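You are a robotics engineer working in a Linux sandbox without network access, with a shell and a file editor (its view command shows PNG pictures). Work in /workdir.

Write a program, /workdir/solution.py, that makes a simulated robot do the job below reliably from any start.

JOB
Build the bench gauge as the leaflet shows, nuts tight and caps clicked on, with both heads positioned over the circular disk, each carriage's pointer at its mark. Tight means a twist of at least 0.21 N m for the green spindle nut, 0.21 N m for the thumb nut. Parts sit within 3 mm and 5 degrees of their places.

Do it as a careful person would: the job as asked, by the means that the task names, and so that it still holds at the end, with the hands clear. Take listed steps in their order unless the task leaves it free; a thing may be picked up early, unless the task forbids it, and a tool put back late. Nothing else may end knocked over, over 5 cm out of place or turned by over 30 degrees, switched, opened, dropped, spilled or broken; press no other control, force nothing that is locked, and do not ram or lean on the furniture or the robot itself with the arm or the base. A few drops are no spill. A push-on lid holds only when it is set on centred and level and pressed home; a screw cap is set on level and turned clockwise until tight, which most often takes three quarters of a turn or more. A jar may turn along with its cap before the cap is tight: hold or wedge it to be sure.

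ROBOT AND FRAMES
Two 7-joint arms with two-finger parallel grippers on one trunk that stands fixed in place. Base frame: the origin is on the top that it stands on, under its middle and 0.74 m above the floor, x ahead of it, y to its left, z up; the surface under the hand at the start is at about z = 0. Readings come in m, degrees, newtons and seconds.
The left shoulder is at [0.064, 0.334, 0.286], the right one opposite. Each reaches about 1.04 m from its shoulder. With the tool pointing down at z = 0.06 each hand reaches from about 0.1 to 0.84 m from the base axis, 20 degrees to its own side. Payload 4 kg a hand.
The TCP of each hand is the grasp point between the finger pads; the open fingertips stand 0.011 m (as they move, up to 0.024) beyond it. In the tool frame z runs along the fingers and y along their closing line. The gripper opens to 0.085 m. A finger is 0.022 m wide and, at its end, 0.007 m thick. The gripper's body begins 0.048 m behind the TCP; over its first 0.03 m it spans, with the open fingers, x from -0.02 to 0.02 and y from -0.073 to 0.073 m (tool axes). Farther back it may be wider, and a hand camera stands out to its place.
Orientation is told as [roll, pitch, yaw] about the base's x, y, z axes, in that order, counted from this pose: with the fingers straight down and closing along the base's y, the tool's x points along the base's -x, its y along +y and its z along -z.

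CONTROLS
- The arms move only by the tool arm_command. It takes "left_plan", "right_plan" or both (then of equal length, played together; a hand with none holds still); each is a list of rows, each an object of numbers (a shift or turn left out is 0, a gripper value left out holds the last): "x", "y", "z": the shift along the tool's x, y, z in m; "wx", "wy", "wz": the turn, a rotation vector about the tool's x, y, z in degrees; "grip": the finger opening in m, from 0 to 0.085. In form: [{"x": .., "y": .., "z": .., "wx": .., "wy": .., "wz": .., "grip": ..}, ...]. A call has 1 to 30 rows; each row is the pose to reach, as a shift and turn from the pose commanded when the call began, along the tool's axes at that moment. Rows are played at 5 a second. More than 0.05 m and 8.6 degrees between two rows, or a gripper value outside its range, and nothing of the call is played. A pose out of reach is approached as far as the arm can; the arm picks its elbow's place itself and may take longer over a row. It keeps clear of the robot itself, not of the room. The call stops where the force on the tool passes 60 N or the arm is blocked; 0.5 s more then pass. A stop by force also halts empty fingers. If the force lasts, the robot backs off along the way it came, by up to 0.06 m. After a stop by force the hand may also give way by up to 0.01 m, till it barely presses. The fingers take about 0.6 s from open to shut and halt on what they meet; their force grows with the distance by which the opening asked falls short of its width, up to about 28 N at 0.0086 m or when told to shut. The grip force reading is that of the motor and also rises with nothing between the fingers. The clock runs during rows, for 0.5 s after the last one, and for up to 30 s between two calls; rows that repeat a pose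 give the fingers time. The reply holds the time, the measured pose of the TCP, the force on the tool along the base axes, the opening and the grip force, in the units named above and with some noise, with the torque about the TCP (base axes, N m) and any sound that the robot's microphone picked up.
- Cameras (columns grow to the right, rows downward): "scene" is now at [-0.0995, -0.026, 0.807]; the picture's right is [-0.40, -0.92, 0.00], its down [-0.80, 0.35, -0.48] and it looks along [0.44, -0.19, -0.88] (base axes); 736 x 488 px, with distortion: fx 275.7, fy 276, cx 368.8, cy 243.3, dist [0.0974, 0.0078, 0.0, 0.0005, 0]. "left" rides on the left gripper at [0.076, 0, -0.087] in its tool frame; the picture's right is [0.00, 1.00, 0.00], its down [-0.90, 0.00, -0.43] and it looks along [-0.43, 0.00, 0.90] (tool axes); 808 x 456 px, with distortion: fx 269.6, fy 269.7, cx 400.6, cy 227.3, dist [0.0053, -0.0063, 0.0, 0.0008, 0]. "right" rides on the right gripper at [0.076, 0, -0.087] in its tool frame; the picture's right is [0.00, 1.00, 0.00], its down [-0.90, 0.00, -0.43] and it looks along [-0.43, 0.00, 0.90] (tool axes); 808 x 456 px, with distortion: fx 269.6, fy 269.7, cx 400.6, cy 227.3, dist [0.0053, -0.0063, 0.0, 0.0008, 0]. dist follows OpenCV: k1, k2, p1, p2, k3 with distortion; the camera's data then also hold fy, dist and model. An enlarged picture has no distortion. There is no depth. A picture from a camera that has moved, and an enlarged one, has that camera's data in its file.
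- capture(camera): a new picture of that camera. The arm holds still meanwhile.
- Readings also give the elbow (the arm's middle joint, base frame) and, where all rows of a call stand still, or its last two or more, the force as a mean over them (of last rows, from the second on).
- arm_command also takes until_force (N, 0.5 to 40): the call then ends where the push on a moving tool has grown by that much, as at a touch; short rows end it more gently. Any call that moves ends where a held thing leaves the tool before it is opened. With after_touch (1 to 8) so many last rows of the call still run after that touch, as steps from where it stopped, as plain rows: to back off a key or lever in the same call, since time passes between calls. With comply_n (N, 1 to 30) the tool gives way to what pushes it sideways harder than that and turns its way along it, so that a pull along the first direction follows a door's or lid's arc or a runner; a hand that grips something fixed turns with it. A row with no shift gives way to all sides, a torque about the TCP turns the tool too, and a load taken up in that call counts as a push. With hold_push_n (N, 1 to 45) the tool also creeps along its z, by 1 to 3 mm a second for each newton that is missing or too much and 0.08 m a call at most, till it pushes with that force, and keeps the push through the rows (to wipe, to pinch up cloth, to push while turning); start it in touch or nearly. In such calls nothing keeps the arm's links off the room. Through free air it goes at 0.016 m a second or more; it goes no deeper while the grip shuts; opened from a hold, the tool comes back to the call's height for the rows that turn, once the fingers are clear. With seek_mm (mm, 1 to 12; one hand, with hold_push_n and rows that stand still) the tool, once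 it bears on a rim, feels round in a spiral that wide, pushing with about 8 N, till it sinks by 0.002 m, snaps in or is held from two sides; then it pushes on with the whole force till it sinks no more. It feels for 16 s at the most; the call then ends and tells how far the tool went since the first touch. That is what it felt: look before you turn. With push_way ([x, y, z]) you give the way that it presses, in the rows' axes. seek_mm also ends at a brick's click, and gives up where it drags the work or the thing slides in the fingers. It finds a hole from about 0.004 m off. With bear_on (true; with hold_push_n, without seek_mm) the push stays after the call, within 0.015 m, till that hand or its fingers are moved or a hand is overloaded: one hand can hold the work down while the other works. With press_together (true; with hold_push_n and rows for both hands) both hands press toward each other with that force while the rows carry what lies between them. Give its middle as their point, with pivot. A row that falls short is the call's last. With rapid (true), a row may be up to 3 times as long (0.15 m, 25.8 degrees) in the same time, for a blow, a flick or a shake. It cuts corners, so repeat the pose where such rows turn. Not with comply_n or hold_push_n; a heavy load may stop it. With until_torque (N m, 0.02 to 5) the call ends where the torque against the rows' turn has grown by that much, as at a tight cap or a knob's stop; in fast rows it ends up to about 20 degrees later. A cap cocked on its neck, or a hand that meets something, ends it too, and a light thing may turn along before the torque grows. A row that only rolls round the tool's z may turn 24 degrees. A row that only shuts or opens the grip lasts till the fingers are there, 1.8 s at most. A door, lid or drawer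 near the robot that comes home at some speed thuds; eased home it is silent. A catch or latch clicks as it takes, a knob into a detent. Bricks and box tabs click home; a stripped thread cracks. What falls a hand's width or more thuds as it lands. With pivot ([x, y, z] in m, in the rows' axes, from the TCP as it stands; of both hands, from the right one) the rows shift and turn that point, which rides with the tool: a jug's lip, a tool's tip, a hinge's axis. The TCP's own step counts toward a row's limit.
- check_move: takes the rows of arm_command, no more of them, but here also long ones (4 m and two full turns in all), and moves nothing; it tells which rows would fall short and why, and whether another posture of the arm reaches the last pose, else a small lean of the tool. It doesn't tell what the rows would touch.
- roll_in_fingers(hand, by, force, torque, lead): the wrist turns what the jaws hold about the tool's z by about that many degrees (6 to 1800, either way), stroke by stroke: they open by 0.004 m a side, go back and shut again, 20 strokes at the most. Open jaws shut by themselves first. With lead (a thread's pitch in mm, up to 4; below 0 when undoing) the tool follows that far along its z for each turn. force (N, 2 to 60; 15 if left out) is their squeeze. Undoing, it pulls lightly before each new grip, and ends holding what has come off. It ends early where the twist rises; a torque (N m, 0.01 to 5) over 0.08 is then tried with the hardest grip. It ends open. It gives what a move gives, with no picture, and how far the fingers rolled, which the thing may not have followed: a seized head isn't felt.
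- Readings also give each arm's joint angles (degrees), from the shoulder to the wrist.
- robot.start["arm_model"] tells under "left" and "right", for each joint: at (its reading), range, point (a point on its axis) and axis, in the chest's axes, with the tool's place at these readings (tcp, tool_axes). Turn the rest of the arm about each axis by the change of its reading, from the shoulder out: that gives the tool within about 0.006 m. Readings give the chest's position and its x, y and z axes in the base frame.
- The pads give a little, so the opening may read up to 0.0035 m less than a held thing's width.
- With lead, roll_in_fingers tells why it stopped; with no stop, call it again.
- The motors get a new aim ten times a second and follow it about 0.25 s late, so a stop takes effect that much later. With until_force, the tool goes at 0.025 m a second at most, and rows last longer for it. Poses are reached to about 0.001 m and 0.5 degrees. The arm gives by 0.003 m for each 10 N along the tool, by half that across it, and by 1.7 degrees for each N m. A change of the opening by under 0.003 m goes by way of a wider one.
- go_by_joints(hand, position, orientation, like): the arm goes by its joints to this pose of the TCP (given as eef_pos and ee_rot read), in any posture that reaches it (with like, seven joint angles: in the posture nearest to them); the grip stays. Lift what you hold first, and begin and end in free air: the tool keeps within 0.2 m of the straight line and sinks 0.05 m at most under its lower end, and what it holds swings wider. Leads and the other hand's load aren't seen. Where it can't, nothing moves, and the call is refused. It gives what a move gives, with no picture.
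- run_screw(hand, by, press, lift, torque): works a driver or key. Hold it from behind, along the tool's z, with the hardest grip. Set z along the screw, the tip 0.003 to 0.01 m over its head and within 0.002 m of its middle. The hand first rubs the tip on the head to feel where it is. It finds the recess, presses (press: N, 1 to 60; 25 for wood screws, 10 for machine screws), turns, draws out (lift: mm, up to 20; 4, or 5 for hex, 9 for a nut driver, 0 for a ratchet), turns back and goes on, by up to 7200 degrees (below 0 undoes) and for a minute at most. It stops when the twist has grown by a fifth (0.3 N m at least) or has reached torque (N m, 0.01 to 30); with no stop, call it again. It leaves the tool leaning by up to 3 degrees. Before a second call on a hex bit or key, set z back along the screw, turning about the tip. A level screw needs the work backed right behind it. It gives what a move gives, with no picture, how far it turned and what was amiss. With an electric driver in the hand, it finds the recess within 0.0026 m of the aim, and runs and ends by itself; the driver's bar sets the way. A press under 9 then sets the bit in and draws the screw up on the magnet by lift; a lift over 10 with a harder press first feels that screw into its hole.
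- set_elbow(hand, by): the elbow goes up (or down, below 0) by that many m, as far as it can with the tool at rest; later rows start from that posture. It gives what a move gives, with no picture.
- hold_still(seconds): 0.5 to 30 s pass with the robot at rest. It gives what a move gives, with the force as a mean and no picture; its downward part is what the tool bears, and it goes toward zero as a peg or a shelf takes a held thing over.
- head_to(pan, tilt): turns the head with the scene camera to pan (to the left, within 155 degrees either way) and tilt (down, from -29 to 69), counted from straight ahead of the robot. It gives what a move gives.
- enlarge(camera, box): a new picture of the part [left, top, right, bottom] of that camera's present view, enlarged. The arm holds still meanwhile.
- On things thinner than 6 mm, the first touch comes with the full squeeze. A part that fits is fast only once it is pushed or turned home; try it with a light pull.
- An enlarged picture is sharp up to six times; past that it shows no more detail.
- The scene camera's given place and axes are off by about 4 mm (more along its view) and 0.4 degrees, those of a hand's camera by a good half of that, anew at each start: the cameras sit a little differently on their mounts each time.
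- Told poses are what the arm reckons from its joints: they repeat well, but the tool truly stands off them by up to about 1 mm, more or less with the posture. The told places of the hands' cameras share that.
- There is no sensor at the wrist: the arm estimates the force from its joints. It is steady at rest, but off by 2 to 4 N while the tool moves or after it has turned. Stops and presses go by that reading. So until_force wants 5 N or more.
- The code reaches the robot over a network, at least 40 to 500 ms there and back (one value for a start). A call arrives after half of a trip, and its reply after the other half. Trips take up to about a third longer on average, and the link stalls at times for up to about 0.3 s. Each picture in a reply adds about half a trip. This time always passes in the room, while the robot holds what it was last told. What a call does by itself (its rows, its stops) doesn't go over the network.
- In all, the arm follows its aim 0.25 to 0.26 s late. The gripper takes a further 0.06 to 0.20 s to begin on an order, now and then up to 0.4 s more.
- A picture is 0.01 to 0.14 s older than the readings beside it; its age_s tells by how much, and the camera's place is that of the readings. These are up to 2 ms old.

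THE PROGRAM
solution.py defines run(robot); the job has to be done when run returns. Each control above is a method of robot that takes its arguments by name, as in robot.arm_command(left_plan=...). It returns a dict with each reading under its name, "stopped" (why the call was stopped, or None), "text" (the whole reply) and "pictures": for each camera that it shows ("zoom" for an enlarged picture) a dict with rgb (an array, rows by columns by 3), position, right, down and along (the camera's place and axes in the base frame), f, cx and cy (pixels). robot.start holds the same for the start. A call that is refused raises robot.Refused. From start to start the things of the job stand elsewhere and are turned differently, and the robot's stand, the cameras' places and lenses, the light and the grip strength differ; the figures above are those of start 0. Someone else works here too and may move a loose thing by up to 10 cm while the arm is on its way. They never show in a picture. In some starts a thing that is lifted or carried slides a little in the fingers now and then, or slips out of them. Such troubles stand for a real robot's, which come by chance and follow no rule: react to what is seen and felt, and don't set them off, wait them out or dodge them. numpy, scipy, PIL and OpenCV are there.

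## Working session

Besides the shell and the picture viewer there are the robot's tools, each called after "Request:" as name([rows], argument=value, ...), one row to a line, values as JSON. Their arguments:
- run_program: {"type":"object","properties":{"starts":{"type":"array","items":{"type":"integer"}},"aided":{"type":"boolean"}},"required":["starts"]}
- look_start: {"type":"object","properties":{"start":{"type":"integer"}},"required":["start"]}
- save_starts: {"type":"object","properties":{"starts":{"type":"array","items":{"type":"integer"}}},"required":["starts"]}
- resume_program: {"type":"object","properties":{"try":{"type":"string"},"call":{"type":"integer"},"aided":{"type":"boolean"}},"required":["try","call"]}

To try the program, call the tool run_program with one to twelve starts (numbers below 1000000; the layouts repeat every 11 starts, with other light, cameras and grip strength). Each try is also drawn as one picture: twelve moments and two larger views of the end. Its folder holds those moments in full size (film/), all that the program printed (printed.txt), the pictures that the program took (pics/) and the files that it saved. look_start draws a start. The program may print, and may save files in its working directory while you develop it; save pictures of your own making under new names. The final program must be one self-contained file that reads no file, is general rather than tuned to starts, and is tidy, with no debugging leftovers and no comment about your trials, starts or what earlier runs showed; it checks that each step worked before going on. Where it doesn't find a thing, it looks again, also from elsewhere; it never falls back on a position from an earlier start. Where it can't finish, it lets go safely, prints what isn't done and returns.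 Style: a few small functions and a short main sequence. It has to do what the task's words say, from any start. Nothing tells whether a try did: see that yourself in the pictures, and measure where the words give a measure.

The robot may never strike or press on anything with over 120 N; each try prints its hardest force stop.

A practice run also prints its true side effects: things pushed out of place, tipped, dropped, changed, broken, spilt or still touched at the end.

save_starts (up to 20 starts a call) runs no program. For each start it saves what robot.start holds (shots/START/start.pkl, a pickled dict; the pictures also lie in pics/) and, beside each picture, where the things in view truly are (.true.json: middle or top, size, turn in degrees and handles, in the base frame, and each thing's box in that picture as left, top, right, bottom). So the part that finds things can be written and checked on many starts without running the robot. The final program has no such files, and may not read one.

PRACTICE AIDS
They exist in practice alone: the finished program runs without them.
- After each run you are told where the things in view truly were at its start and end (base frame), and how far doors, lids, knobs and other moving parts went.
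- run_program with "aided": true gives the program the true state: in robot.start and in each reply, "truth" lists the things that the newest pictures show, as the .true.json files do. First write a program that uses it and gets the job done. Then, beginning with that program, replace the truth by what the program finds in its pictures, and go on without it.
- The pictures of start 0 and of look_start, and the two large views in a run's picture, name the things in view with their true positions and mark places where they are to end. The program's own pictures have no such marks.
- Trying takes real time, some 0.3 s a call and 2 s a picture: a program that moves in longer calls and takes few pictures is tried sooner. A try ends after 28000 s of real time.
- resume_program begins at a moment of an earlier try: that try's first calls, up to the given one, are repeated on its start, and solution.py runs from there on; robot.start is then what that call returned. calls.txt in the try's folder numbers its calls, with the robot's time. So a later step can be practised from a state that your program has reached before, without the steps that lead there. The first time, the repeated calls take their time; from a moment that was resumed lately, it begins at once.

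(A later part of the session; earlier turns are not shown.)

```bash
cd /workdir; cat dev/b_view.py dev/c_parts.py
```

```text
# ---------------------------------------------------------------- pictures

HUES = {"red": (357, 16, 0.40), "yellow": (43, 15, 0.45), "green": (145, 25, 0.5), "blue": (220, 13, 0.36)}


class View:
    """An enlarged picture with its camera, corrected by the mount error and arm bias that were calibrated."""

    def __init__(self, picture, fix=np.zeros(6), bias=np.zeros(3), hand=()):
        self.picture, self.rgb, self.hand = picture, picture["rgb"], list(hand)
        axes = np.array([picture["right"], picture["down"], picture["along"]], float).T
        self.origin = np.array(picture["position"], float) + axes @ fix[:3] - bias
        self.axes = axes @ Rotation.from_rotvec(fix[3:]).as_matrix()
        self.f, self.middle = picture["f"], vec(picture["cx"], picture["cy"])
        self.cache = {}

    def pixel(self, points):
        local = (points - self.origin) @ self.axes
        return local[..., :2] / np.maximum(local[..., 2:], 1e-3) * self.f + self.middle

    def on_level(self, pixels, z):
        rays = np.insert((pixels - self.middle) / self.f, 2, 1, axis=-1) @ self.axes.T
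        return self.origin + rays * (z - self.origin[2]) / np.minimum(rays[..., 2:], -1e-3)

    def shows(self, points, margin=2):
        uv = self.pixel(points)
        return np.all((uv >= margin) & (uv < np.array(self.rgb.shape[1::-1]) - margin), axis=-1)

    def grain(self, point):
        """The size of a pixel at a point."""
        return length(point - self.origin) / self.f

    def sample(self, image, points):
        return map_coordinates(image, self.pixel(points).T[::-1], output=float, order=1)

    def mask(self, colour):
        """Where the picture has a colour; "plain" is none of the strong ones, and not black."""
        if colour not in self.cache:
            soft = cv2.GaussianBlur(self.rgb.astype(np.float32), (0, 0), 0.8)
            hue, saturation, value = cv2.split(cv2.cvtColor(soft, cv2.COLOR_RGB2HSV))
            if colour == "plain":
                mask = (saturation < 0.35) & (value > 0.55 * np.percentile(value, 80))
            elif colour == "dark":
                mask = value < 0.75 * np.percentile(value, 90)
            else:
                middle, spread, least = HUES[colour]
                mask = (np.abs(wrap(hue - middle)) < spread) & (saturation > least) & (value > 22)
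            self.cache[colour] = mask.astype(np.uint8)
        return self.cache[colour]

    def blobs(self, colour):
        """The middle pixel and the area of each patch of a colour, the largest first."""
        _, _, stats, middles = cv2.connectedComponentsWithStats(self.mask(colour))
        return sorted(zip(middles[1:], stats[1:, cv2.CC_STAT_AREA]), key=lambda blob: -blob[1])

    def plan(self, centre, half, step):
        """The picture redrawn as a plan of the level through centre, and that plan's grid of points."""
        ticks = np.arange(-round(half / step), round(half / step) + 1) * step
        grid = centre + np.stack([*np.meshgrid(ticks, ticks), np.zeros((len(ticks),) * 2)], -1)
        source = cv2.GaussianBlur(self.rgb, (0, 0), max(0.4 * step / self.grain(centre), 0.3))
        uv = self.pixel(grid).astype(np.float32)
        return cv2.remap(source, uv, None, cv2.INTER_LINEAR, borderMode=cv2.BORDER_REPLICATE), grid

    def edges(self, blur):
        if blur not in self.cache:
            self.cache[blur] = cv2.split(edge_field(self.rgb, blur))
        return self.cache[blur]


def edge_field(rgb, blur):
    """Edges as (cos, sin) of twice their normal's angle; near 1 long on any clear edge, whatever its contrast."""
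    image = cv2.GaussianBlur(np.log(rgb.astype(np.float32) + 12), (0, 0), blur)
    gx, gy = (cv2.Sobel(image, cv2.CV_32F, *order, scale=blur / 8) for order in ((1, 0), (0, 1)))
    doubled = np.stack([(gx * gx - gy * gy).sum(-1), (2 * gx * gy).sum(-1)], -1)
    power = np.linalg.norm(doubled, axis=-1)
    nearby = cv2.dilate(power, np.ones((2 * round(1.2 * blur) + 1,) * 2, np.uint8))
    return doubled / (nearby + float(np.clip(6 * np.median(power), 1.5e-4, 1e-3)))[..., None]


def circle(radius, z, x=0.0, y=0.0):
    """An outline, given in mm: rows of a point and the direction of the edge there."""
    a = np.linspace(0, 2 * np.pi, int(np.clip(4 * radius, 20, 72)), endpoint=False)
    return np.c_[(x + radius * np.cos(a)) * MM, (y + radius * np.sin(a)) * MM, 0 * a + z * MM,
                 -np.sin(a), np.cos(a), 0 * a]


def line(a, b):
    a, b = np.asarray(a, float), np.asarray(b, float)
    count = int(np.clip(length(b - a) / 1.6, 2, 24))
    return np.c_[np.linspace(a, b, count + 2)[1:-1] * MM, np.tile(unit(b - a), (count, 1))]


def polygon(corners, z):
    return np.vstack([line((*a, z), (*b, z)) for a, b in zip(corners, [*corners[1:], corners[0]])])


def moved(outline, pose):
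    return np.c_[pose.of(outline[:, :3]), outline[:, 3:] @ pose.axes.T]


def agreement(view, outline, blur):
    """How well the picture has edges along an outline that run its way (-1 to 1)."""
    along = view.pixel(outline[:, :3] + 1e-4 * outline[:, 3:]) - view.pixel(outline[:, :3])
    twice = 2 * np.arctan2(along[:, 1], along[:, 0])
    cos, sin = (view.sample(image, outline[:, :3]) for image in view.edges(blur))
    return float(np.mean(-cos * np.cos(twice) - sin * np.sin(twice)))


def search(view, outlines, centre, half, count=1):
    """Slide outlines over the level through centre: the best matches, as (index of the outline, shift)."""
    flats = [[view.on_level(view.pixel(o[:, :3] + k * o[:, 3:]), centre[2]) - centre for k in (0, 1e-4)]
             for o in outlines]
    extent = max(np.abs(points).max() for points, _ in flats)
    step = max(view.grain(centre), extent / 70, half / 250)
    size = int(extent / step) + 2
    image, grid = view.plan(centre, half + size * step, step)
    edges = edge_field(image, 1.0) * view.shows(grid)[..., None].astype(np.float32)
    scores = []
    for points, ahead in flats:
        twice = 2 * np.arctan2(*(ahead - points).T[1::-1])
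        template = np.zeros((2 * size + 1, 2 * size + 1, 2), np.float32)
        np.add.at(template, tuple(np.round(points / step).astype(int).T[1::-1] + size),
                  -np.c_[np.cos(twice), np.sin(twice)] / len(points))
        scores.append(cv2.matchTemplate(edges, template, cv2.TM_CCORR))
    top, which, found = np.max(scores, 0), np.argmax(scores, 0), []
    for _ in range(count):
        row, col = np.unravel_index(top.argmax(), top.shape)
        found.append((which[row, col], grid[row + size, col + size] - centre))
        cv2.circle(top, (int(col), int(row)), max(size // 2, 3), -1.0, -1)
    return found


def refine(views, outlines, pose, moves, pivot, blurs=(2.6, 1.2)):
    """Shift and turn a pose by the given moves (rows of m and degrees) till its outlines lie best on the edges."""
    def changed(x):
        shift, spin = np.split(x @ moves, 2)
        return Pose(pivot + shift, turn(spin, 1)) @ (pose + -pivot)

    def misfit(x, blur):
        now = changed(x)
        return -np.mean([agreement(view, moved(outline, now), blur) for view, outline in zip(views, outlines)])

    x = np.zeros(len(moves))
    for blur in blurs:
        simplex = x + np.vstack([0 * x, np.eye(len(x))]) * blur / 2
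        result = minimize(misfit, x, (blur,), method="Nelder-Mead",
                          options=dict(initial_simplex=simplex, xatol=0.04, fatol=2e-3, maxfev=100 * len(x)))
        x = result.x
    return changed(x), -float(result.fun)


# ---------------------------------------------------------------- the things of the job

@dataclass(eq=False)
class Kind:
    """What a thing looks like and how it is held, in its own frame: z along its axis, the origin at its foot."""
    name: str
    solids: list
    marks: list                     # edges that the solids do not have
    colour: str
    paint: np.ndarray               # an outline whose points have that colour
    count: int = 1
    width: float = 0.0              # between the fingers
    tips: tuple = ()                # heights for the fingertips, the best first
    period: float = 0.0             # degrees after which it looks the same again; 0 if round
    spots: tuple = (0.0,)           # places along its x where it can be gripped
    straight: bool = False          # has to be held along its axis to be fitted
    printed: bool = False           # has no edges but its marks
    gain: float = 1.0               # on its score, where many of its edges are faint
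    rests_on: tuple = ()            # (tilt, height of the foot) for each way in which it can lie tipped over
    sole: np.ndarray = None         # an edge of its foot that its top lacks
    shank: tuple = (-1.0, 0.0)      # a height, and the smaller width below it

    def __post_init__(self):
        self.skin = np.vstack([solid.skin(12 * MM) for solid in self.solids])
        self.height = self.skin[:, 2].max()
        self.middle = self.paint[:, 2].mean() * UP
        self.radius = np.hypot(*self.skin.T[:2]).max()

    def girth(self, height):
        return self.shank[1] if height < self.shank[0] else self.width

    def holds(self, lean):
        """The heights for the fingertips at a lean; they get at a shank only from its foot's side."""
        return [tips for tips in self.tips if tips * MM > self.shank[0] or abs(lean) > 80]

    def span(self, grasp):
        """The width between the fingers in a grasp."""
        return self.girth(grasp.of(0.016 * UP)[2])

    def outline(self, eye):
        """Its edges, with those that a drum has only for an eye at that place in its frame."""
        rows = list(self.marks)
        for solid in () if self.printed else self.solids:
            (x, y, z), (a, b, c) = solid.pose.at / MM, solid.half / MM
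            if solid.round:
                low, high = z - c + solid.chamfers[0], z + c - solid.chamfers[1]
                rims = {(a - solid.chamfers[0], z - c), (a, low), (a, high), (a - solid.chamfers[1], z + c)}
                rows += [circle(*rim, x, y) for rim in sorted(rims)]
                sight = eye / MM - (x, y, 0)
                if np.hypot(*sight[:2]) > 1.2 * a:
                    spread = np.degrees(np.arccos(a / np.hypot(*sight[:2])))
                    flanks = [a * heading(bearing(sight) + side * spread) + (x, y, 0) for side in (-1, 1)]
                    rows += [line(p + low * UP, p + high * UP) for p in flanks]
            else:
                corners = [(x - a, y - b), (x + a, y - b), (x + a, y + b), (x - a, y + b)]
                rows += [polygon(corners, z - c), polygon(corners, z + c)]
        return np.vstack(rows)


def washer(name, radius, height, bore, colour, **more):
    return Kind(name, [drum(radius, 0, height, chamfers=(0, 0.55))], [circle(bore + 1, height)], colour,
                circle((radius + bore) / 2, height), width=2 * radius * MM, tips=(2,), rests_on=((90, radius * MM),), **more)


def nut(name, radius, chamfer, bore, colour, **more):
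    """A knurled ring on a narrower boss."""
    return Kind(name, [drum(radius, 5.5, 15, chamfers=(0, chamfer)), drum(8.8, 0, 5.5)], [circle(bore, 15), circle(4.6, 0)],
                colour, np.vstack([circle(radius - 4, 15), circle(radius - 3, 5.5)]), width=2 * radius * MM, tips=(5,),
                straight=True, rests_on=((90, radius * MM), (180, 15 * MM)), sole=circle(8.8, 0), **more)


def plug(name, radius, height, hole, colour, **more):
    """A drum with a hole in its foot."""
    return Kind(name, [drum(radius, 0, height, chamfers=(0, 1.2))], [circle(hole, 0)], colour,
                np.vstack([circle(0.75 * radius, 0), circle(radius, height / 2), circle(0.75 * radius, height)]),
                width=2 * radius * MM, tips=(height // 4 + 1, height // 4 + 5),
                rests_on=((90, radius * MM), (180, height * MM)), sole=circle(hole, 0), **more)


def head(name, radius, top, band, colour, **more):
    """A shank with a pointed foot, a body with a band of colour, and a pin for the cap."""
    solids = [drum(10.8, 0, 61.5, chamfers=(6, 0)), drum(radius, 61.5, top, chamfers=(0, 1)),
              drum(5, top, top + PEG, chamfers=(0, 1))]
    return Kind(name, solids, [circle(radius + 0.1, z) for z in band], colour, circle(radius, np.mean(band)),
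                width=2 * radius * MM, shank=(0.055, 0.0216), gain=1.25, **more)


PEG = 8                                 # the length of a head's pin, in mm
PIN_BEARINGS, PIN_RADIUS = (0, 120, 240), 48.5
PINS = [PIN_RADIUS * heading(a)[:2] for a in PIN_BEARINGS]

RING = washer("spacer ring", 24, 10, 13.5, "yellow")
TURNTABLE = Kind("turntable", [drum(62, 0, 10), drum(21.7, 10, 28), *(drum(3, 10, 19, *p) for p in PINS)],
                 [circle(61.7, 10), circle(21.7, 28), polygon([16.3 * heading(a)[:2] for a in PIN_BEARINGS], 28),
                  *(circle(2.6, 19, *p)[::2] for p in PINS)],
                 "plain", circle(35, 10), width=0.0435, tips=(13,), period=120, printed=True, gain=1.15)
REST = plug("disk rest", 8, 18, 4.2, "yellow", count=3)
DISK = Kind("disk", [drum(60, 0, 4), drum(16, 4, 20)], [circle(4.7, 20), circle(54.3, 4), circle(52.2, 4)],
            "dark", circle(11, 20), width=0.032, tips=(8,))
COLLAR = washer("clamp collar", 16, 10, 4.4, "plain")
GREEN_NUT = nut("green spindle nut", 16.3, 0, 4.3, "green")
BRACKET = Kind("head bracket", [block(-58.5, 58.5, -18, 18, 0, 12)],
               [circle(11.5, 12, 40.8), circle(3.5, 12, -6.1), circle(4.6, 12, -34.7)], "plain", circle(8, 12, 12),
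               count=2, width=0.036, tips=(2,), period=360, spots=(-0.01, 0.015, -0.035, 0.04, -0.05, 0.05))
THUMB_NUT = nut("thumb nut", 14.8, 0.55, 5.2, "yellow", count=2)
SENSOR_HEAD = head("sensor head", 22, 90, (69.9, 76.9), "blue", tips=(67, 75, 80, 30, 18), rests_on=((78.3, 0.009),))
ARM_HEAD = head("arm head", 16, 102, (69, 77.6), "red", tips=(75, 83, 67, 30, 18), rests_on=((85, 0.010),))
FILTER_CAP = plug("filter cap", 11, 22, 6.2, "blue", straight=True)
LAMP_CAP = plug("lamp cap", 11, 22, 6.2, "red", straight=True)
HEADS, CAPS = (SENSOR_HEAD, ARM_HEAD), (FILTER_CAP, LAMP_CAP)
LOOSE = (RING, TURNTABLE, REST, DISK, COLLAR, GREEN_NUT, BRACKET, THUMB_NUT, *HEADS, *CAPS)

RACK = Kind("rack", [block(-62.5, 62.5, -26, 26, 0, 72), block(-77, 77, -26, 26, 0, 3)], [circle(12, 72, -34.6), circle(12, 72, 34.6)],
            "dark", circle(10, 72), period=180)

# The gauge's frame has its origin on the bench under the spindle, and x away from the bridge.
FLANGE = Kind("flange", [drum(27.3, 28, 40)], [], "plain", circle(22, 40))
STAND = [drum(13, 40, 77), drum(4, 77, 117.5),
         block(-124, 73, -190, 190, 0, 28),                                         # the base plate
         block(-118, -76, -190, 190, 101, 131), block(-116, -76, -175, 175, 131, 140),  # the bridge and its rail
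         block(-157, -117, -188, 188, 141, 148.5),                                  # the strip with the marks
         *(block(-120, -72, side * 140, side * 180, 0, 150) for side in (-1, 1)),   # the posts and end stops
         *(block(-72, -34, side * 190, side * 212, 0, 7) for side in (-1, 1))]      # the tabs that hold it down
RAIL = -0.076                           # the x of the carriages' studs
SIDES = {"blue": 1, "red": -1}
CARRIAGES = {colour: Kind(colour + " carriage", [block(-35, 42.5, -24.7, 24.7, 145, 154), drum(4, 154, 175), drum(3, 154, 164, 29)],
                          [line((-35, side * 7.5, 152), (-57.5, 0, 152)) for side in (-1, 1)], colour,
                          np.vstack([line((-32, y, 154), (32, y, 154)) for y in (-21.5, 21.5)]),
                          width=0.05, tips=(147,), period=360, gain=1.15) for colour in SIDES}
MARKS = {colour: Kind(colour + " mark", [block(-78, -58, -8, 8, 149.1, 149.2)],
                      [polygon([(-78, -7.9), (-78, 7.9), (-58, 0)], 149.2)], colour, circle(2, 149.2, -71), printed=True)
         for colour in SIDES}


def shoulders(radius, bottom):
    return [drum(radius, bottom, 650, 64, y) for y in (334, -334)]


BENCH = vec(-0.10, -0.84), vec(0.53, 0.42)          # corners of the area where things may lie
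SURROUNDINGS = [block(-900, 900, -1500, 1500, -200, 0),                             # the bench
                drum(52, 0, 120), drum(20, 0, 900),                                 # the trunk
                *shoulders(39, 0), *shoulders(45, 27), *shoulders(51, 38), *shoulders(64, 220),
                block(-200, 40, -880, -420, 0, 280)]                                # the leaflet's easel


@dataclass(eq=False)
class Thing:
    kind: Kind
    pose: Pose
    score: float = 1.0
    fitted: bool = False
    measured: bool = False          # whether its pose comes from two views

    @property
    def solids(self):
        return placed(self.kind.solids, self.pose)

    @property
    def middle(self):
        return self.pose.of(self.kind.middle)

    @property
    def lowest(self):
        return self.pose.of(self.kind.skin)[:, 2].min()
```

```bash
cd /workdir; cat dev/d_arm.py dev/e_ways.py
```

```text
# ---------------------------------------------------------------- arms

CAMERA = Pose(vec(0.076, 0, -0.087), np.array([[0, 1, 0], [-0.9026, 0, -0.4305], [-0.4305, 0, 0.9026]]).T)
PALM = [block(-20, 20, -74, 74, -95, -48)]
ROW_KEYS = ("x", "y", "z", "wx", "wy", "wz")
STRETCH = 0.255, 0.705                  # the least and the most from the shoulder to the wrist
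REAR = -0.05                            # an elbow stays ahead of this x, clear of the wall behind the robot
WRIST = 0.31                            # from the TCP back to the wrist's middle


def tool(yaw, lean=0.0):
    """Tool axes: yaw about the vertical; lean tips the hand's back away from its camera."""
    return turn(UP, yaw) @ turn(Y, lean) @ DOWN


def tip_reach(opening):
    """How far the fingertips stand beyond the TCP at an opening."""
    return 0.0572 * np.sqrt(1 - ((opening / 2 - 0.005) / 0.0572) ** 2) - 0.0322


def finger_solids(opening):
    gap, tip = opening / 2 / MM, tip_reach(opening) / MM
    return [block(-half, half, side * (gap + inner), side * (gap + outer), back, front) for side in (-1, 1)
            for half, inner, outer, back, front in ((11, 0, 7, tip - 7, tip), (11, 0, 14, tip - 38, tip - 7),
                                                    (14, 5, 32, -48, tip - 38))]


def finger_edges():
    """The straight edges of the open fingers that the camera sees, in the tool frame."""
    gap, back = 42.6, tip_reach(OPEN) / MM - 37.5
    return np.vstack([line((x0, side * (gap + y0), back), (x1, side * (gap + y1), back + run)) for side in (-1, 1)
                      for x0, y0, x1, y1, run in ((11, 0, 11, 0, 31), (11, 1.5, 11, 1.5, 31), (11, 6.6, 11, 6.6, 31),
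                                                  (-11, 0, -11, 0, 31), (11, 0, -11, 0, 0), (11, 1.5, 11, 6.6, 0))])


@lru_cache(maxsize=None)
def hand_points(opening):
    """Points on the fingers, and points on the rest of the hand, in the tool frame."""
    knee, knuckle = 35 + 460 * opening, 62 + 140 * opening
    body = [block(-20, 20, -knee, knee, -60, -48), block(-20, 20, -knuckle, knuckle, -95, -60), drum(40, -135, -80),
            drum(46, -350, -135), block(40, 100, -16, 16, -114, -78), block(0, 80, -46, 46, -158, -137),
            block(-54, 0, -25, 25, -118, -80)]
    return (np.vstack([s.skin(13 * MM) for s in finger_solids(opening)]),
            np.vstack([s.skin(24 * MM if s.round else 20 * MM) for s in body]))


class Chain:
    """The joints of one arm, to tell postures beforehand."""

    def __init__(self, model, chest):
        self.at, self.limits = np.array(model["at"]), np.array(model["range"]).T
        self.points, self.directions = np.array(model["point"]) + chest, np.array(model["axis"])
        self.tool = Pose(np.array(model["tcp"]) + chest, np.array(model["tool_axes"]).T)
        self.shoulder = self.points[1]

    def forward(self, angles):
        """The tool's pose, and each joint's place and direction."""
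        spins = Rotation.from_rotvec(self.directions * np.radians(angles - self.at)[:, None]).as_matrix()
        link, places, directions = Pose(np.zeros(3)), [], []
        for point, direction, spin in zip(self.points, self.directions, spins):
            places.append(link.of(point))
            directions.append(link.axes @ direction)
            link = link @ Pose(point - spin @ point, spin)
        return link @ self.tool, np.array(places), np.array(directions)

    def stretch(self, pose):
        return length(pose.backed(WRIST).at - self.shoulder)

    def approach(self, angles, pose, free):
        """One least step of some joints toward a pose; with the error and the elbow's x before that step."""
        now, places, directions = self.forward(angles)
        error = np.r_[pose.at - now.at, 0.2 * Rotation.from_matrix(pose.axes @ now.axes.T).as_rotvec()]
        jacobian = np.c_[np.cross(directions, now.at - places), 0.2 * directions].T * free
        step = np.degrees(jacobian.T @ np.linalg.solve(jacobian @ jacobian.T + 1e-5 * np.eye(6), error))
        return angles + step * min(1, 40 / (np.abs(step).max() + 1e-9)), length(error), places[3, 0]

    def posture(self, pose, margin=5.0):
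        """Joint angles for a pose with the elbow up, or None if a joint comes near its end or the elbow near the wall."""
        if not STRETCH[0] < self.stretch(pose) < STRETCH[1]:
            return None
        angles = vec(self.directions[0, 2] * bearing(pose.backed(WRIST).at - self.shoulder), 25, 0, 95, 0, 60, 0)
        for _ in range(25):
            angles, error, elbow = self.approach(angles, pose, vec(1, 1, 0, 1, 1, 1, 1))
            if error < 0.5 * MM:
                angles = wrap(angles)
                inside = np.all((angles > self.limits[0] + margin) & (angles < self.limits[1] - margin))
                return angles if inside and abs(angles[4]) < 100 and elbow > REAR else None
        return None


class Arm:
    """One arm with its gripper and camera; keeps the newest readings."""

    def __init__(self, robot, side):
        self.robot, self.side, self.reply = robot, side, robot.start
        self.lens = robot.start["pictures"][side]
        self.chain = Chain(robot.start["arm_model"][side], np.array(robot.start["chest position"]))
        self.fix, self.bias = np.zeros(6), np.zeros(3)
        self.aim = self.pose                    # the commanded pose, which rows count from
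        self.parked, self.heard = False, []

    def call(self, control, **arguments):
        try:
            reply = getattr(self.robot, control)(**arguments)
        except self.robot.Refused as refusal:
            raise Mishap(f"{control} was refused for the {self.side} arm: {refusal}")
        if self.side + "_eef_pos" in reply:
            self.reply = reply
        self.heard += [line for line in reply["text"].splitlines() if line.startswith("heard")]
        return reply

    def reading(self, name):
        return np.array(self.reply[f"{self.side}_{name}"], float)

    @property
    def pose(self):
        return Pose(self.reading("eef_pos") - self.bias,
                    Rotation.from_euler("xyz", self.reading("ee_rot"), degrees=True).as_matrix() @ DOWN)

    @property
    def width(self):
        return float(self.reading("grip_width"))

    def play(self, rows, **options):
        return self.call("arm_command", **{self.side + "_plan": rows}, **options)

    def row(self, pose):
        shift, spin = self.aim.inverse().of(pose.at), swing_between(self.aim.axes, pose.axes)
        return dict(zip(ROW_KEYS, map(float, (*shift, *spin))))

    def reaim(self, goal=None):
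        """Pull the reckoned aim toward the readings: a little after a free move to a goal, else all the way."""
        now = self.pose
        if goal is not None and length(self.reading("wrist_force")) > 10:
            self.aim = goal
        elif goal is None or length(now.at - goal.at) > 3 * MM:
            self.aim = now
        else:
            self.aim = Pose(goal.at + 0.35 * (now.at - goal.at), goal.axes @ turn(swing_between(goal.axes, now.axes), 0.35))

    def follow(self, poses, step=0.045, swing=8.0, grip=None, **options):
        """Go through the poses; returns why the arm stopped short, or None."""
        dense = between([self.aim, *poses], step, swing)
        while dense:
            count = next((k for k, pose in enumerate(dense[:30]) if length(swing_between(self.aim.axes, pose.axes)) > 62), 30)
            part, dense = dense[:count], dense[count:]
            rows = [self.row(pose) if grip is None else dict(self.row(pose), grip=float(grip)) for pose in part]
            reply = self.play(rows, **options)
            if "on the row's line" in reply["text"]:
                self.aim = min(between([self.aim, *part], 0.3 * MM, 1.0), key=lambda pose: length(pose.at - self.pose.at))
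            elif reply["stopped"]:
                self.reaim()
            elif "out of reach" in reply["text"] and length(self.pose.at - part[-1].at) > 3 * MM:
                self.reaim()
                return "the pose is out of its reach"
            else:
                self.reaim(part[-1])
            if reply["stopped"]:
                return reply["stopped"]
        return None

    def go(self, poses, **options):
        why = self.follow(poses, **options)
        if why:
            raise Mishap(f"the {self.side} arm stopped: {why}")

    def hurry(self, poses, grip=None):
        self.go([*poses, poses[-1]], step=0.09, swing=16.0, rapid=True, grip=grip)

    def settle(self, pose):
        """Take out what is left of the pose error."""
        for _ in range(4):
            if apart(self.pose.at, pose.at) < 0.45 * MM:
                break
            self.go([pose])

    def jump(self, pose):
        """Go by the joints, into the posture with the elbow up."""
        angles = Rotation.from_matrix(pose.axes @ DOWN).as_euler("xyz", degrees=True)
        self.call("go_by_joints", hand=self.side, position=(pose.at + self.bias).tolist(),
                  orientation=angles.tolist(), like=self.chain.posture(pose, 0).tolist())
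        self.reaim(pose)
        if length(self.pose.at - pose.at) > 10 * MM:
            self.reaim()
            raise Mishap(f"the {self.side} arm did not arrive")

    def spares_wall(self, poses, rear=REAR - 0.04):
        """Whether the elbow, which swings as the tool twists, stays off the wall on the way through the poses."""
        angles, elbows = self.reading("joint angles"), []
        for pose in between([self.aim, *poses, poses[-1]], 0.01, 3.0):
            angles, _, elbow = self.chain.approach(angles, pose, np.ones(7))
            elbows.append(elbow)
        return min(elbows) > min(rear, elbows[0] - 0.005)

    def reaches(self, poses):
        """Whether the arm can go through these poses from here, by the robot's own account too."""
        rows = [self.row(pose) for pose in poses]
        return self.spares_wall(poses) and "fall short" not in self.call("check_move", **{self.side + "_plan": rows})["text"]

    def grip(self, opening):
        self.play([{"grip": float(np.clip(opening, 0, OPEN))}])
        return self.width

    def look(self, point, span):
        """An enlarged picture, about span high, around a point; the camera is placed by the tool's own reading."""
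        self.call("hold_still", seconds=0.5)
        local = (self.pose @ CAMERA).inverse().of(point)
        frame = np.array(self.lens["rgb"].shape[1::-1])
        half = np.clip(span / 2 * self.lens["f"] / local[2], frame[1] / 12, frame[1] / 2) * frame / frame[1]
        middle = np.clip(local[:2] / local[2] * self.lens["f"] + (self.lens["cx"], self.lens["cy"]), half, frame - half)
        box = [int(v) for v in (*(middle - half), *(middle + half))]
        picture = self.call("enlarge", camera=self.side, box=box)["pictures"]["zoom"]
        axes = View(picture).axes @ CAMERA.axes.T
        picture = dict(picture, position=self.reading("eef_pos") + axes @ CAMERA.at)
        return View(picture, self.fix, self.bias, placed(finger_solids(min(self.width, OPEN)) + PALM, self.pose))


# ---------------------------------------------------------------- ways through the room

HIGH = 0.30                             # the TCP is clear of everything on the bench from here up


def gaps(pose, opening, room):
    """The room left round each point of the hand, less the margin that it needs."""
    fingers, body = hand_points(round(opening, 3))
    distances = room.distance(pose.of(np.vstack([fingers, body])))
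    return distances - np.r_[np.full(len(fingers), 1 * MM), np.full(len(body), 3 * MM)]


def passable(arm, poses, opening, room, margin=0.0, load=None):
    """Whether the arm can run through the poses in one posture, with hand and load clear of the room."""
    dense = [poses[0], *between(poses, 0.012, 10.0)]
    if any(not STRETCH[0] < arm.chain.stretch(pose) < STRETCH[1] for pose in dense):
        return False
    if load is not None:
        left = room.distance(np.array([pose.of(load) for pose in [poses[0], *between(poses, 0.008, 10.0)]])).min(1)
        if left.min() < min(margin + 5 * MM, max(left[0] - 0.5 * MM, margin)):
            return False
    spare, last = 0.0, dense[0]
    for pose in dense:
        spare -= length(pose.at - last.at) + 0.2 * np.abs(pose.axes - last.axes).sum()
        if spare <= 0:
            spare = gaps(pose, opening, room).min() - margin
        if spare < 0:
            return False
        last = pose
    postures = [arm.chain.posture(pose) for pose in dense[::4] + dense[-1:]]
    return all(angles is not None for angles in postures) and np.abs(np.diff(postures, axis=0)).max() < 90


def strain(arm, pose, angles):
    """A cost for postures near the ends of the arm's reach or of the wrist's roll."""
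    return 300 * max(abs(arm.chain.stretch(pose) - 0.47) - 0.15, 0) + 0.12 * max(abs(angles[6]) - 90, 0)


def overhead(arm, pose):
    """A pose high above the given one, moved in or out as far as the arm's reach asks."""
    high = Pose(at_height(pose.at, max(pose.at[2], HIGH)), pose.axes)
    wrist = high.backed(WRIST).at - arm.chain.shoulder
    level = at_height(wrist, 0)
    wanted = np.sqrt(max(np.clip(length(wrist), 0.28, 0.68) ** 2 - wrist[2] ** 2, 0.01))
    options = [high + ((wanted + more) * unit(level) - level) for more in (0, 0.03, 0.06, 0.09, 0.12, 0.16)]
    return next((option for option in options if arm.chain.posture(option) is not None), options[0])


def wriggle(pose, opening, room):
    """Steps out of a tight corner: each goes back along the fingers, and as far aside as leaves the most room."""
    legs, asides = [pose], [pose.axes @ vec(x, y, 0) * MM for x, y in product((0, -9, -4, 4, 9), (0, -4, 4))]
    for _ in range(15):
        legs.append(min((legs[-1].backed(0.01) + aside for aside in asides),
                        key=lambda option: np.exp(-np.minimum(gaps(option, opening, room), 0.012) / (2 * MM)).sum()))
    return legs


def exits(pose, opening, room):
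    """First legs away from a pose, the plainest first: back along the fingers, then perhaps aside."""
    asides = [reach * heading(angle) for reach in (0.025, 0.05) for angle in range(0, 360, 45)]
    yield from ([pose, pose.backed(back)] for back in (0, 0.04, 0.08, 0.14))
    yield from ([pose, pose.backed(back), pose.backed(back) + aside] for back in (0.007, 0.022, 0.05) for aside in asides)
    if min(gaps(pose.backed(back), opening, room).min() for back in (0.02, 0.05, 0.08, 0.11, 0.14)) < 3 * MM:
        legs = wriggle(pose, opening, room)
        yield from ([*legs[:k + 1], legs[k] + aside] for k in (8, 15) for aside in (0, *asides[::2]))


def righted(pose, share):
    """The pose with a share of its lean taken out."""
    axis = np.cross(pose.axes[:, 2], -UP)
    return Pose(pose.at, turn(axis / (length(axis) + 1e-9), share * (180 - pose.tilt)) @ pose.axes)


def ascents(arm, pose, opening, room, shares):
    """Clear ways from a pose up to the travelling height, on which the hand loses one of these shares of its lean."""
    for legs in exits(pose, opening, room):
        for way in (legs + [overhead(arm, righted(legs[-1], share))] for share in shares):
            if passable(arm, way[-2:], opening, room, 3 * MM * (len(legs) > 2)) and passable(arm, legs, opening, room):
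                yield way


def ascent(arm, pose, opening, room):
    """The plainest of them, with the lean kept if the arm can; or None."""
    shares = (0,) if pose.tilt > 155 else (0, 0.5)
    return next((way for share in shares for way in ascents(arm, pose, opening, room, [share])), None)


def sweep(start, goal, twist, bulge):
    """Poses from start to goal that twist about the vertical by so much, on a line bent sideways by bulge."""
    tilt = Rotation.from_matrix(turn(UP, -twist) @ goal.axes @ start.axes.T).as_rotvec(degrees=True)
    across = np.cross(UP, heading(bearing(goal.at - start.at)))
    return [Pose(start.at + s * (goal.at - start.at) + 4 * s * (1 - s) * bulge * across,
                 turn(UP, s * twist) @ turn(tilt, s) @ start.axes) for s in np.linspace(0, 1, 9)]


def carry_way(arm, start, goal, kind, grasp, room, skip=0):
    """A low, clear way for a held thing: out of what it sits in, up, across and down to the goal; or None."""
    opening, load, sitting = kind.span(grasp), grasp.inverse().of(kind.skin), start @ grasp.inverse()
    draws = [start + draw * (sitting.axes[:, 2] if sitting.tilt < 10 else UP) for draw in np.arange(0.005, 0.1, 0.005)]
    lifted = next((pose for pose in draws if room.distance(pose.of(load)).min() > -1 * MM), draws[0])
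    _, _, z, w = Rotation.from_matrix(goal.axes @ start.axes.T).as_quat()
    twist = 2 * np.degrees(np.arctan2(z, w))
    first, last = arm.chain.posture(start, 0), arm.chain.posture(goal, 0)
    by_joints = 0 if first is None or last is None else arm.chain.directions[0, 2] * (last - first)[[0, 6]].sum()
    twist = by_joints + wrap(twist - by_joints)
    leaves = [legs for legs in islice(exits(lifted, opening, room), skip, None)
              if passable(arm, legs, opening, room, -2 * MM, load)]

    def rising_to(level):
        for legs in [legs for legs in leaves if legs[-1].at[2] <= level]:
            way = legs + [Pose(at_height(legs[-1].at, level), start.axes)]
            if passable(arm, way[-2:], opening, room, -2 * MM, load):
                yield way
            else:
                leaves.remove(legs)

    for rise in np.arange(0.01, 0.28, 0.02):
        level = max(lifted.at[2], goal.at[2] - 0.01) + rise
        top = Pose(at_height(goal.at, level), goal.axes)
        if not passable(arm, [top, goal], opening, room, -2 * MM):
            return None
        for way in islice(rising_to(level), 3):
            for bulge in (0, 0.07, -0.07, 0.15, -0.15):
                across = sweep(way[-1], top, twist, bulge)
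                if passable(arm, across[1:], opening, room, 7 * MM, load) and passable(arm, across[:2], opening, room, 0, load):
                    return way + across[1:] + [goal]
    return None


def viewpoints(arm, point, back, room, unlike, side):
    """Ways down to poses from which the camera sees a point, best from that side; unlike lists eyes to differ from."""
    options = []
    for yaw, lean in product(range(0, 360, 30), (0, 15, -15, 30, -30, 45, -45)):
        pose = Pose(point, tool(yaw, lean)).backed(back)
        eye = pose.of(CAMERA.at)
        angles = arm.chain.posture(pose)
        if angles is not None and all(angle_between(eye - point, other - point) > 28 for other in unlike):
            travel = np.abs(angles - arm.reading("joint angles")).max()
            options.append((angle_between(eye - point, side) + 0.4 * abs(lean) + 0.05 * travel + strain(arm, pose, angles), pose))
    for _, pose in sorted(options, key=lambda option: option[0]):
        eye = pose.of(CAMERA.at)
        near = point + 0.012 * np.array([X, -X, Y, -Y]) + 0.03 * unit(eye - point)
        if not room.hides(near, eye).any() and passable(arm, [pose], OPEN, room, 10 * MM):
            way = ascent(arm, pose, OPEN, room)
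            if way:
                yield way[::-1]
```

```bash
cd /workdir; cat dev/f_find.py; awk 'length>125 {print FILENAME": "FNR": "length}' dev/[a-k]_*.py
```

```text
# ---------------------------------------------------------------- finding things in pictures

SURE = 0.40                             # the least score of a thing that is really there
SLIDES = np.array([[MM, 0, 0, 0, 0, 0], [0, MM, 0, 0, 0, 0]])
RISE = np.array([[0, 0, MM, 0, 0, 0]])
SPIN = np.array([[0, 0, 0, 0, 0, 1.5]])


def in_sight(rows, kind, pose, view, room):
    """Those rows of a thing's outline that the view shows, and their share of all that face the camera."""
    points = pose.of(rows[:, :3])
    facing = ~Room(placed(kind.solids, pose)).hides(points, view.origin)
    free = facing & view.shows(points) & ~(room + view.hand).hides(points, view.origin)
    return rows[free], free.sum() / max(facing.sum(), 1)


def outline_in(view, kind, pose, room):
    return in_sight(kind.outline(pose.inverse().of(view.origin)), kind, pose, view, room)


def paint_in(view, kind, pose, room):
    """Whether a thing has its colour, at each point of its paint that the view shows at more than a glance."""
    points = pose.of(in_sight(kind.paint, kind, pose, view, room)[0][:, :3])
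    nearer = points + 5 * MM * unit(view.origin - pose.of(kind.middle))
    return view.sample(view.mask(kind.colour), points[Room(placed(kind.solids, pose)).distance(nearer) > 1 * MM])


def fit(kind, pose, views, room, moves):
    """The thing near a pose that suits the views best, scored by its edges, its colour and how much is seen."""
    for blurs in ((4.0, 2.0), (1.2,)):
        sights = [(view, *outline_in(view, kind, pose, room)) for view in views]
        sights = [sight for sight in sights if sight[2] > 0.2]
        if not sights:
            return Thing(kind, pose, 0.0)
        seeing, outlines, shares = zip(*sights)
        scale = np.mean([view.grain(pose.at) for view in seeing]) / MM
        pose, score = refine(seeing, outlines, pose, moves * scale, pose.of(kind.middle), blurs)
    paint = np.concatenate([paint_in(view, kind, pose, room) for view in seeing])
    coloured = paint.mean() if len(paint) else 0.5
    return Thing(kind, pose, kind.gain * score * min(1, 0.3 + coloured) * min(1, max(shares) / 0.55))


def right_way_up(thing, views, room):
    """The thing as it is or end for end, whichever puts its foot where the views show the edge that only a foot has."""
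    kind = thing.kind
    if kind.sole is None:
        return thing

    def evidence(pose):
        soles = [(view, in_sight(kind.sole, kind, pose, view, room)[0]) for view in views
                 if angle_between(pose.at - view.origin, pose.axes[:, 2]) < 70]
        return sum(max(agreement(view, moved(sole * size, pose), 1.2) for size in (0.85, 0.93, 1, 1.05)) - 0.22
                   for view, sole in soles if len(sole) > 8)

    turned = fit(kind, thing.pose @ Pose(kind.height * UP, turn(Y, 180)), views, room, SLIDES)
    return turned if evidence(turned.pose) > evidence(thing.pose) else thing


def standing(kind):
    """The poses in which a thing may stand on a level surface at the origin."""
    return [Pose(np.zeros(3)).spun(yaw) for yaw in np.arange(0, kind.period or 1, 4)]


def tipped(kind):
    """The poses in which it may lie there."""
    return [Pose(foot * UP, turn(UP, yaw) @ turn(Y, tilt)) for tilt, foot in kind.rests_on
            for yaw in range(0, 1 if tilt == 180 else 360, 10)]


def level_moves(kind, pose):
    return np.vstack([SLIDES, SPIN]) if kind.period or pose.lying else SLIDES


def best(things):
    return max(things, key=lambda thing: thing.score)


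def match(kind, poses, view, room, half, tries=1):
    """The best fit among some poses of a thing, each free to slide by half."""
    outlines = [moved(outline_in(view, kind, pose, room)[0], pose) for pose in poses]
    usable = [k for k, outline in enumerate(outlines) if len(outline) > max(0.5 * max(map(len, outlines)), 15)]
    if not usable:
        return Thing(kind, poses[0], 0.0)
    found = search(view, [outlines[k] for k in usable], poses[usable[0]].of(kind.middle), half, tries)
    starts = [poses[usable[k]] + shift for k, shift in found]
    return best(fit(kind, pose, [view], room, level_moves(kind, pose)) for pose in starts)


def match_at(kind, attitudes, pixel, ground, view, room, tries=1):
    """The best fit of a thing that rests at the height of ground with its middle seen near a pixel."""
    poses = [pose + (view.on_level(pixel, ground + pose.of(kind.middle)[2]) - pose.of(kind.middle)) for pose in attitudes]
    return match(kind, poses, view, room, 6 * MM + 0.5 * min(kind.radius, 0.025), tries)


def grounds(view, pixel, room):
    """The heights of the level surfaces on which something seen at a pixel may rest."""
    end = view.on_level(pixel, -0.01)
    hit = view.origin + room.reach(view.origin[None], end[None])[0] * (end - view.origin)
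    return [0.0, hit[2]] if hit[2] > 5 * MM and room.distance(hit + 3 * MM * UP) > 2 * MM else [0.0]


def on_bench(point):
    return bool(np.all((point[:2] > BENCH[0]) & (point[:2] < BENCH[1])))


def leads(kind, view, centre, half, ground=0.0):
    """Pixels at which a kind of thing may be: patches of its colour, or else places with the edges of its top."""
    if kind.colour in HUES:
        area = np.prod(np.ptp(kind.paint[:, :2], axis=0)) / view.grain(centre) ** 2
        pixels = [pixel for pixel, size in view.blobs(kind.colour) if 0.03 * area < size < 9 * area]
    else:
        rows = kind.outline(UP)
        top = rows[np.abs(rows[:, 2] - kind.middle[2]) < 0.1 * MM]
        poses = [pose + at_height(centre, ground) for pose in standing(kind)]
        middle = poses[0].of(kind.middle)
        pixels = [view.pixel(middle + shift)
                  for _, shift in search(view, [moved(top, pose) for pose in poses], middle, half, kind.count + 2)]
    return [pixel for pixel in pixels if on_bench(view.on_level(pixel, ground + kind.middle[2]))]


def sightings(kind, view, room, centre, half):
    """All things of a kind that a view seems to show."""
    found = []
    for pixel in leads(kind, view, centre, half):
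        for ground in grounds(view, pixel, room):
            found.append(match_at(kind, standing(kind), pixel, ground, view, room))
            if kind.rests_on and found[-1].score < 0.6:
                found.append(match_at(kind, tipped(kind), pixel, ground, view, room))
    return [thing for thing in found if thing.score > SURE + 0.08 * (thing.pose.tilt > 30)]


def overlap(a, b):
    """Whether two sightings claim the same place; a head may hang in the rack."""
    if RACK in (a.kind, b.kind) and {a.kind, b.kind} & set(HEADS):
        return False
    return any(Room(one.solids).distance(other.pose.of(other.kind.skin * 0.8 + 0.2 * other.kind.middle)).min() < -1 * MM
               for one, other in ((a, b), (b, a))) or length(a.middle - b.middle) < 8 * MM
dev/c_parts.py: 115: 135
dev/c_parts.py: 128: 132
dev/d_arm.py: 147: 126
dev/e_ways.py: 127: 128
dev/e_ways.py: 141: 130
dev/g_cell.py: 269: 133
dev/h_hand.py: 101: 127
dev/h_hand.py: 154: 127
dev/h_hand.py: 159: 132
dev/h_hand.py: 175: 139
dev/h_hand.py: 235: 126
dev/h_hand.py: 308: 222
dev/h_hand.py: 383: 135
dev/h_hand.py: 414: 132
dev/h_hand.py: 426: 133
dev/h_hand.py: 463: 128
dev/i_job.py: 34: 126
```

```bash
cd /workdir; cp -r dev old/dev_032; awk 'length>120 && !/log\(/ {print FILENAME":"FNR": "$0}' dev/[a-k]_*.py; cat ed.py; grep -n "log(\|show(\|time\.\|LOG\|T0\|traceback" dev/[a-k]_*.py | grep -v "np.log" | cut -c1-110
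```

```text
dev/c_parts.py:64:                 circle((radius + bore) / 2, height), width=2 * radius * MM, tips=(2,), rests_on=((90, radius * MM),), **more)
dev/c_parts.py:69:     return Kind(name, [drum(radius, 5.5, 15, chamfers=(0, chamfer)), drum(8.8, 0, 5.5)], [circle(bore, 15), circle(4.6, 0)],
dev/c_parts.py:115: RACK = Kind("rack", [block(-62.5, 62.5, -26, 26, 0, 72), block(-77, 77, -26, 26, 0, 3)], [circle(12, 72, -34.6), circle(12, 72, 34.6)],
dev/c_parts.py:128: CARRIAGES = {colour: Kind(colour + " carriage", [block(-35, 42.5, -24.7, 24.7, 145, 154), drum(4, 154, 175), drum(3, 154, 164, 29)],
dev/c_parts.py:133:                       [polygon([(-78, -7.9), (-78, 7.9), (-58, 0)], 149.2)], colour, circle(2, 149.2, -71), printed=True)
dev/d_arm.py:80:         """Joint angles for a pose with the elbow up, or None if a joint comes near its end or the elbow near the wall."""
dev/d_arm.py:141:             self.aim = Pose(goal.at + 0.35 * (now.at - goal.at), goal.axes @ turn(swing_between(goal.axes, now.axes), 0.35))
dev/d_arm.py:147:             count = next((k for k, pose in enumerate(dense[:30]) if length(swing_between(self.aim.axes, pose.axes)) > 62), 30)
dev/d_arm.py:152:                 self.aim = min(between([self.aim, *part], 0.3 * MM, 1.0), key=lambda pose: length(pose.at - self.pose.at))
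dev/d_arm.py:200:         return self.spares_wall(poses) and "fall short" not in self.call("check_move", **{self.side + "_plan": rows})["text"]
dev/e_ways.py:64:     yield from ([pose, pose.backed(back), pose.backed(back) + aside] for back in (0.007, 0.022, 0.05) for aside in asides)
dev/e_ways.py:127:                 if passable(arm, across[1:], opening, room, 7 * MM, load) and passable(arm, across[:2], opening, room, 0, load):
dev/e_ways.py:141:             options.append((angle_between(eye - point, side) + 0.4 * abs(lean) + 0.05 * travel + strain(arm, pose, angles), pose))
dev/f_find.py:93:     poses = [pose + (view.on_level(pixel, ground + pose.of(kind.middle)[2]) - pose.of(kind.middle)) for pose in attitudes]
dev/g_cell.py:54:             arm.go([Pose(at_height(arm.chain.shoulder, 0.4) + 0.36 * unit(at_height(arm.aim.at - arm.chain.shoulder, 0)),
dev/g_cell.py:255:     return thing.kind.sole is not None and np.median(room.distance(points[points[:, 2] < thing.lowest + 1 * MM])) < -2.5 * MM
dev/g_cell.py:269:         others = [match_at(kind, group, view.pixel(thing.middle), thing.lowest, view, room, 2) for group in groups for view in views]
dev/h_hand.py:8:                (45, True), (55, True), (75, False), (90, False), (110, False), (135, False)]    # lean, and whether skewed
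dev/h_hand.py:101:                best_few((ease(arm, plan.grip, plan.opening, room, cost), plan) for plan, cost in ways if plan.opening <= OPEN))
dev/h_hand.py:105:     """For each arm, settings between bounds that leave the hand most room; stance tells their pose, opening and cost."""
dev/h_hand.py:154:             places = best_few((ease(arm, pose @ grasp, kind.span(grasp) + LET_GO, emptied, 20 * apart(pose.at, thing.pose.at)),
dev/h_hand.py:159:             novel = all(plan.arm is not other.arm or length(swing_between(plan.grip.axes, other.grip.axes)) > 25 for other in given)
dev/h_hand.py:175:     rising = ascent(arm, grip.backed(HOVER), plan.opening, room) if passable(arm, [grip, grip.backed(HOVER)], plan.opening, room) else None
dev/h_hand.py:215:     points = points[:8:7] + [min(points, key=lambda p: apart(p, side)) for side in ((0.33, 0.12), (0.33, -0.58)) if points]
dev/h_hand.py:233:         free = takewhile(lambda shift: walls.distance(skin + shift).min() > least and on_bench(thing.middle + 1.5 * shift),
dev/h_hand.py:235:         options += [(headroom(thing.middle + shift, walls) - now - 0.02 * length(shift), shift) for shift in list(free)[1::2]]
dev/h_hand.py:294:         """Look whether the thing has slid in the fingers, unless something hides it, and reckon with where it is now."""
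dev/h_hand.py:305:         moves = np.array([[*x * MM, 0, 0, 0], [*z * MM, 0, 0, 0], [0, 0, 0, *y * 0.08 / max(kind.height, 2 * kind.radius)]])
dev/h_hand.py:383:         if sum(length(plan.grip.at - grip.at) < 0.012 and length(swing_between(plan.grip.axes, grip.axes)) < 12 for grip in grips) < 2:
dev/h_hand.py:414:             if plan.site.holds(plan.start) or checked_way(plan.arm, plan.approach, plan.site, kind, plan.grasp, cell.room([thing])):
dev/h_hand.py:426:     if apart(grip.at, plan.grip.at) > 1.5 * MM and not passable(arm, [arm.aim, *approach, grip], plan.opening, cell.room(), -1 * MM):
dev/h_hand.py:463:         options = [(ease(arm, pose @ load.grasp, load.width + LET_GO, cell.room([thing]), cost), pose) for cost, pose in twists]
dev/i_job.py:34:         rows = [*rolls(0, end - begin), {"wz": float(end - begin), "grip": width + LET_GO}, *rolls(end - begin, back - begin)]
dev/i_job.py:103:     turned = thing.kind.period and wrap(bearing(thing.pose.axes[:, 0]) - bearing(site.pose.axes[:, 0]), thing.kind.period)
def sub(f,a,b):
    f='/workdir/dev/'+f; s=open(f).read(); assert s.count(a)==1,(f,s.count(a),a); open(f,'w').write(s.replace(a,b))
def swap(f,start,end,new):
    f='/workdir/dev/'+f; s=open(f).read(); assert s.count(start)==1,(f,s.count(start),start); i=s.index(start); j=s.index(end,i+1) if end else len(s); open(f,'w').write(s[:i]+new+s[j:])
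dev/g_cell.py:145:    log('fingers', round(score, 2), hand.inverse().of(seen.at) / MM, swing_between(hand.axes
dev/g_cell.py:159:        log('flange', show(flange))
dev/h_hand.py:308:        log('inhand', kind.name, [(round(t.score, 2), np.round((t.pose.at - expected.at) @ a
dev/h_hand.py:423:    log('take', show(found), 'was', show(thing), arm.side, 'lean', round(180 - plan.grasp.ti
dev/h_hand.py:489:        log('measured', show(found), 'was', show(thing))
dev/h_hand.py:525:            log('shove', show(thing), arm.side, shift / MM, 'lean', round(180 - way[-1].tilt
dev/i_job.py:16:    log('short', load.kind.name, (load.pose.at - site.pose.at) / MM)
dev/i_job.py:50:    log('short', name, site.short(load.pose) / MM)
dev/i_job.py:62:            log('short', name, site.short(load.pose) / MM)
dev/i_job.py:80:    log('short', load.kind.name, site.short(load.pose) / MM)
dev/i_job.py:90:        log('short', load.kind.name, site.short(load.pose) / MM, arm.heard)
dev/i_job.py:113:    log('confirm', show(found), (found.pose.at - site.pose.at) / MM)
dev/i_job.py:116:        log('confirm2', show(found), (found.pose.at - site.pose.at) / MM)
dev/i_job.py:130:    if found: log('base', show(found), (found.pose.at - base.pose.at) / MM)
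dev/i_job.py:180:        log('pointer', show(mark), show(found))
dev/i_job.py:265:            log('=====', step, cell.arms['right'].reply['t'], round(time.time() - T0))
dev/i_job.py:266:            if step == 'spacer ring': [log(show(t)) for t in cell.things]
dev/i_job.py:270:    except Exception: traceback.print_exc(file=LOG); print('EXC')
```

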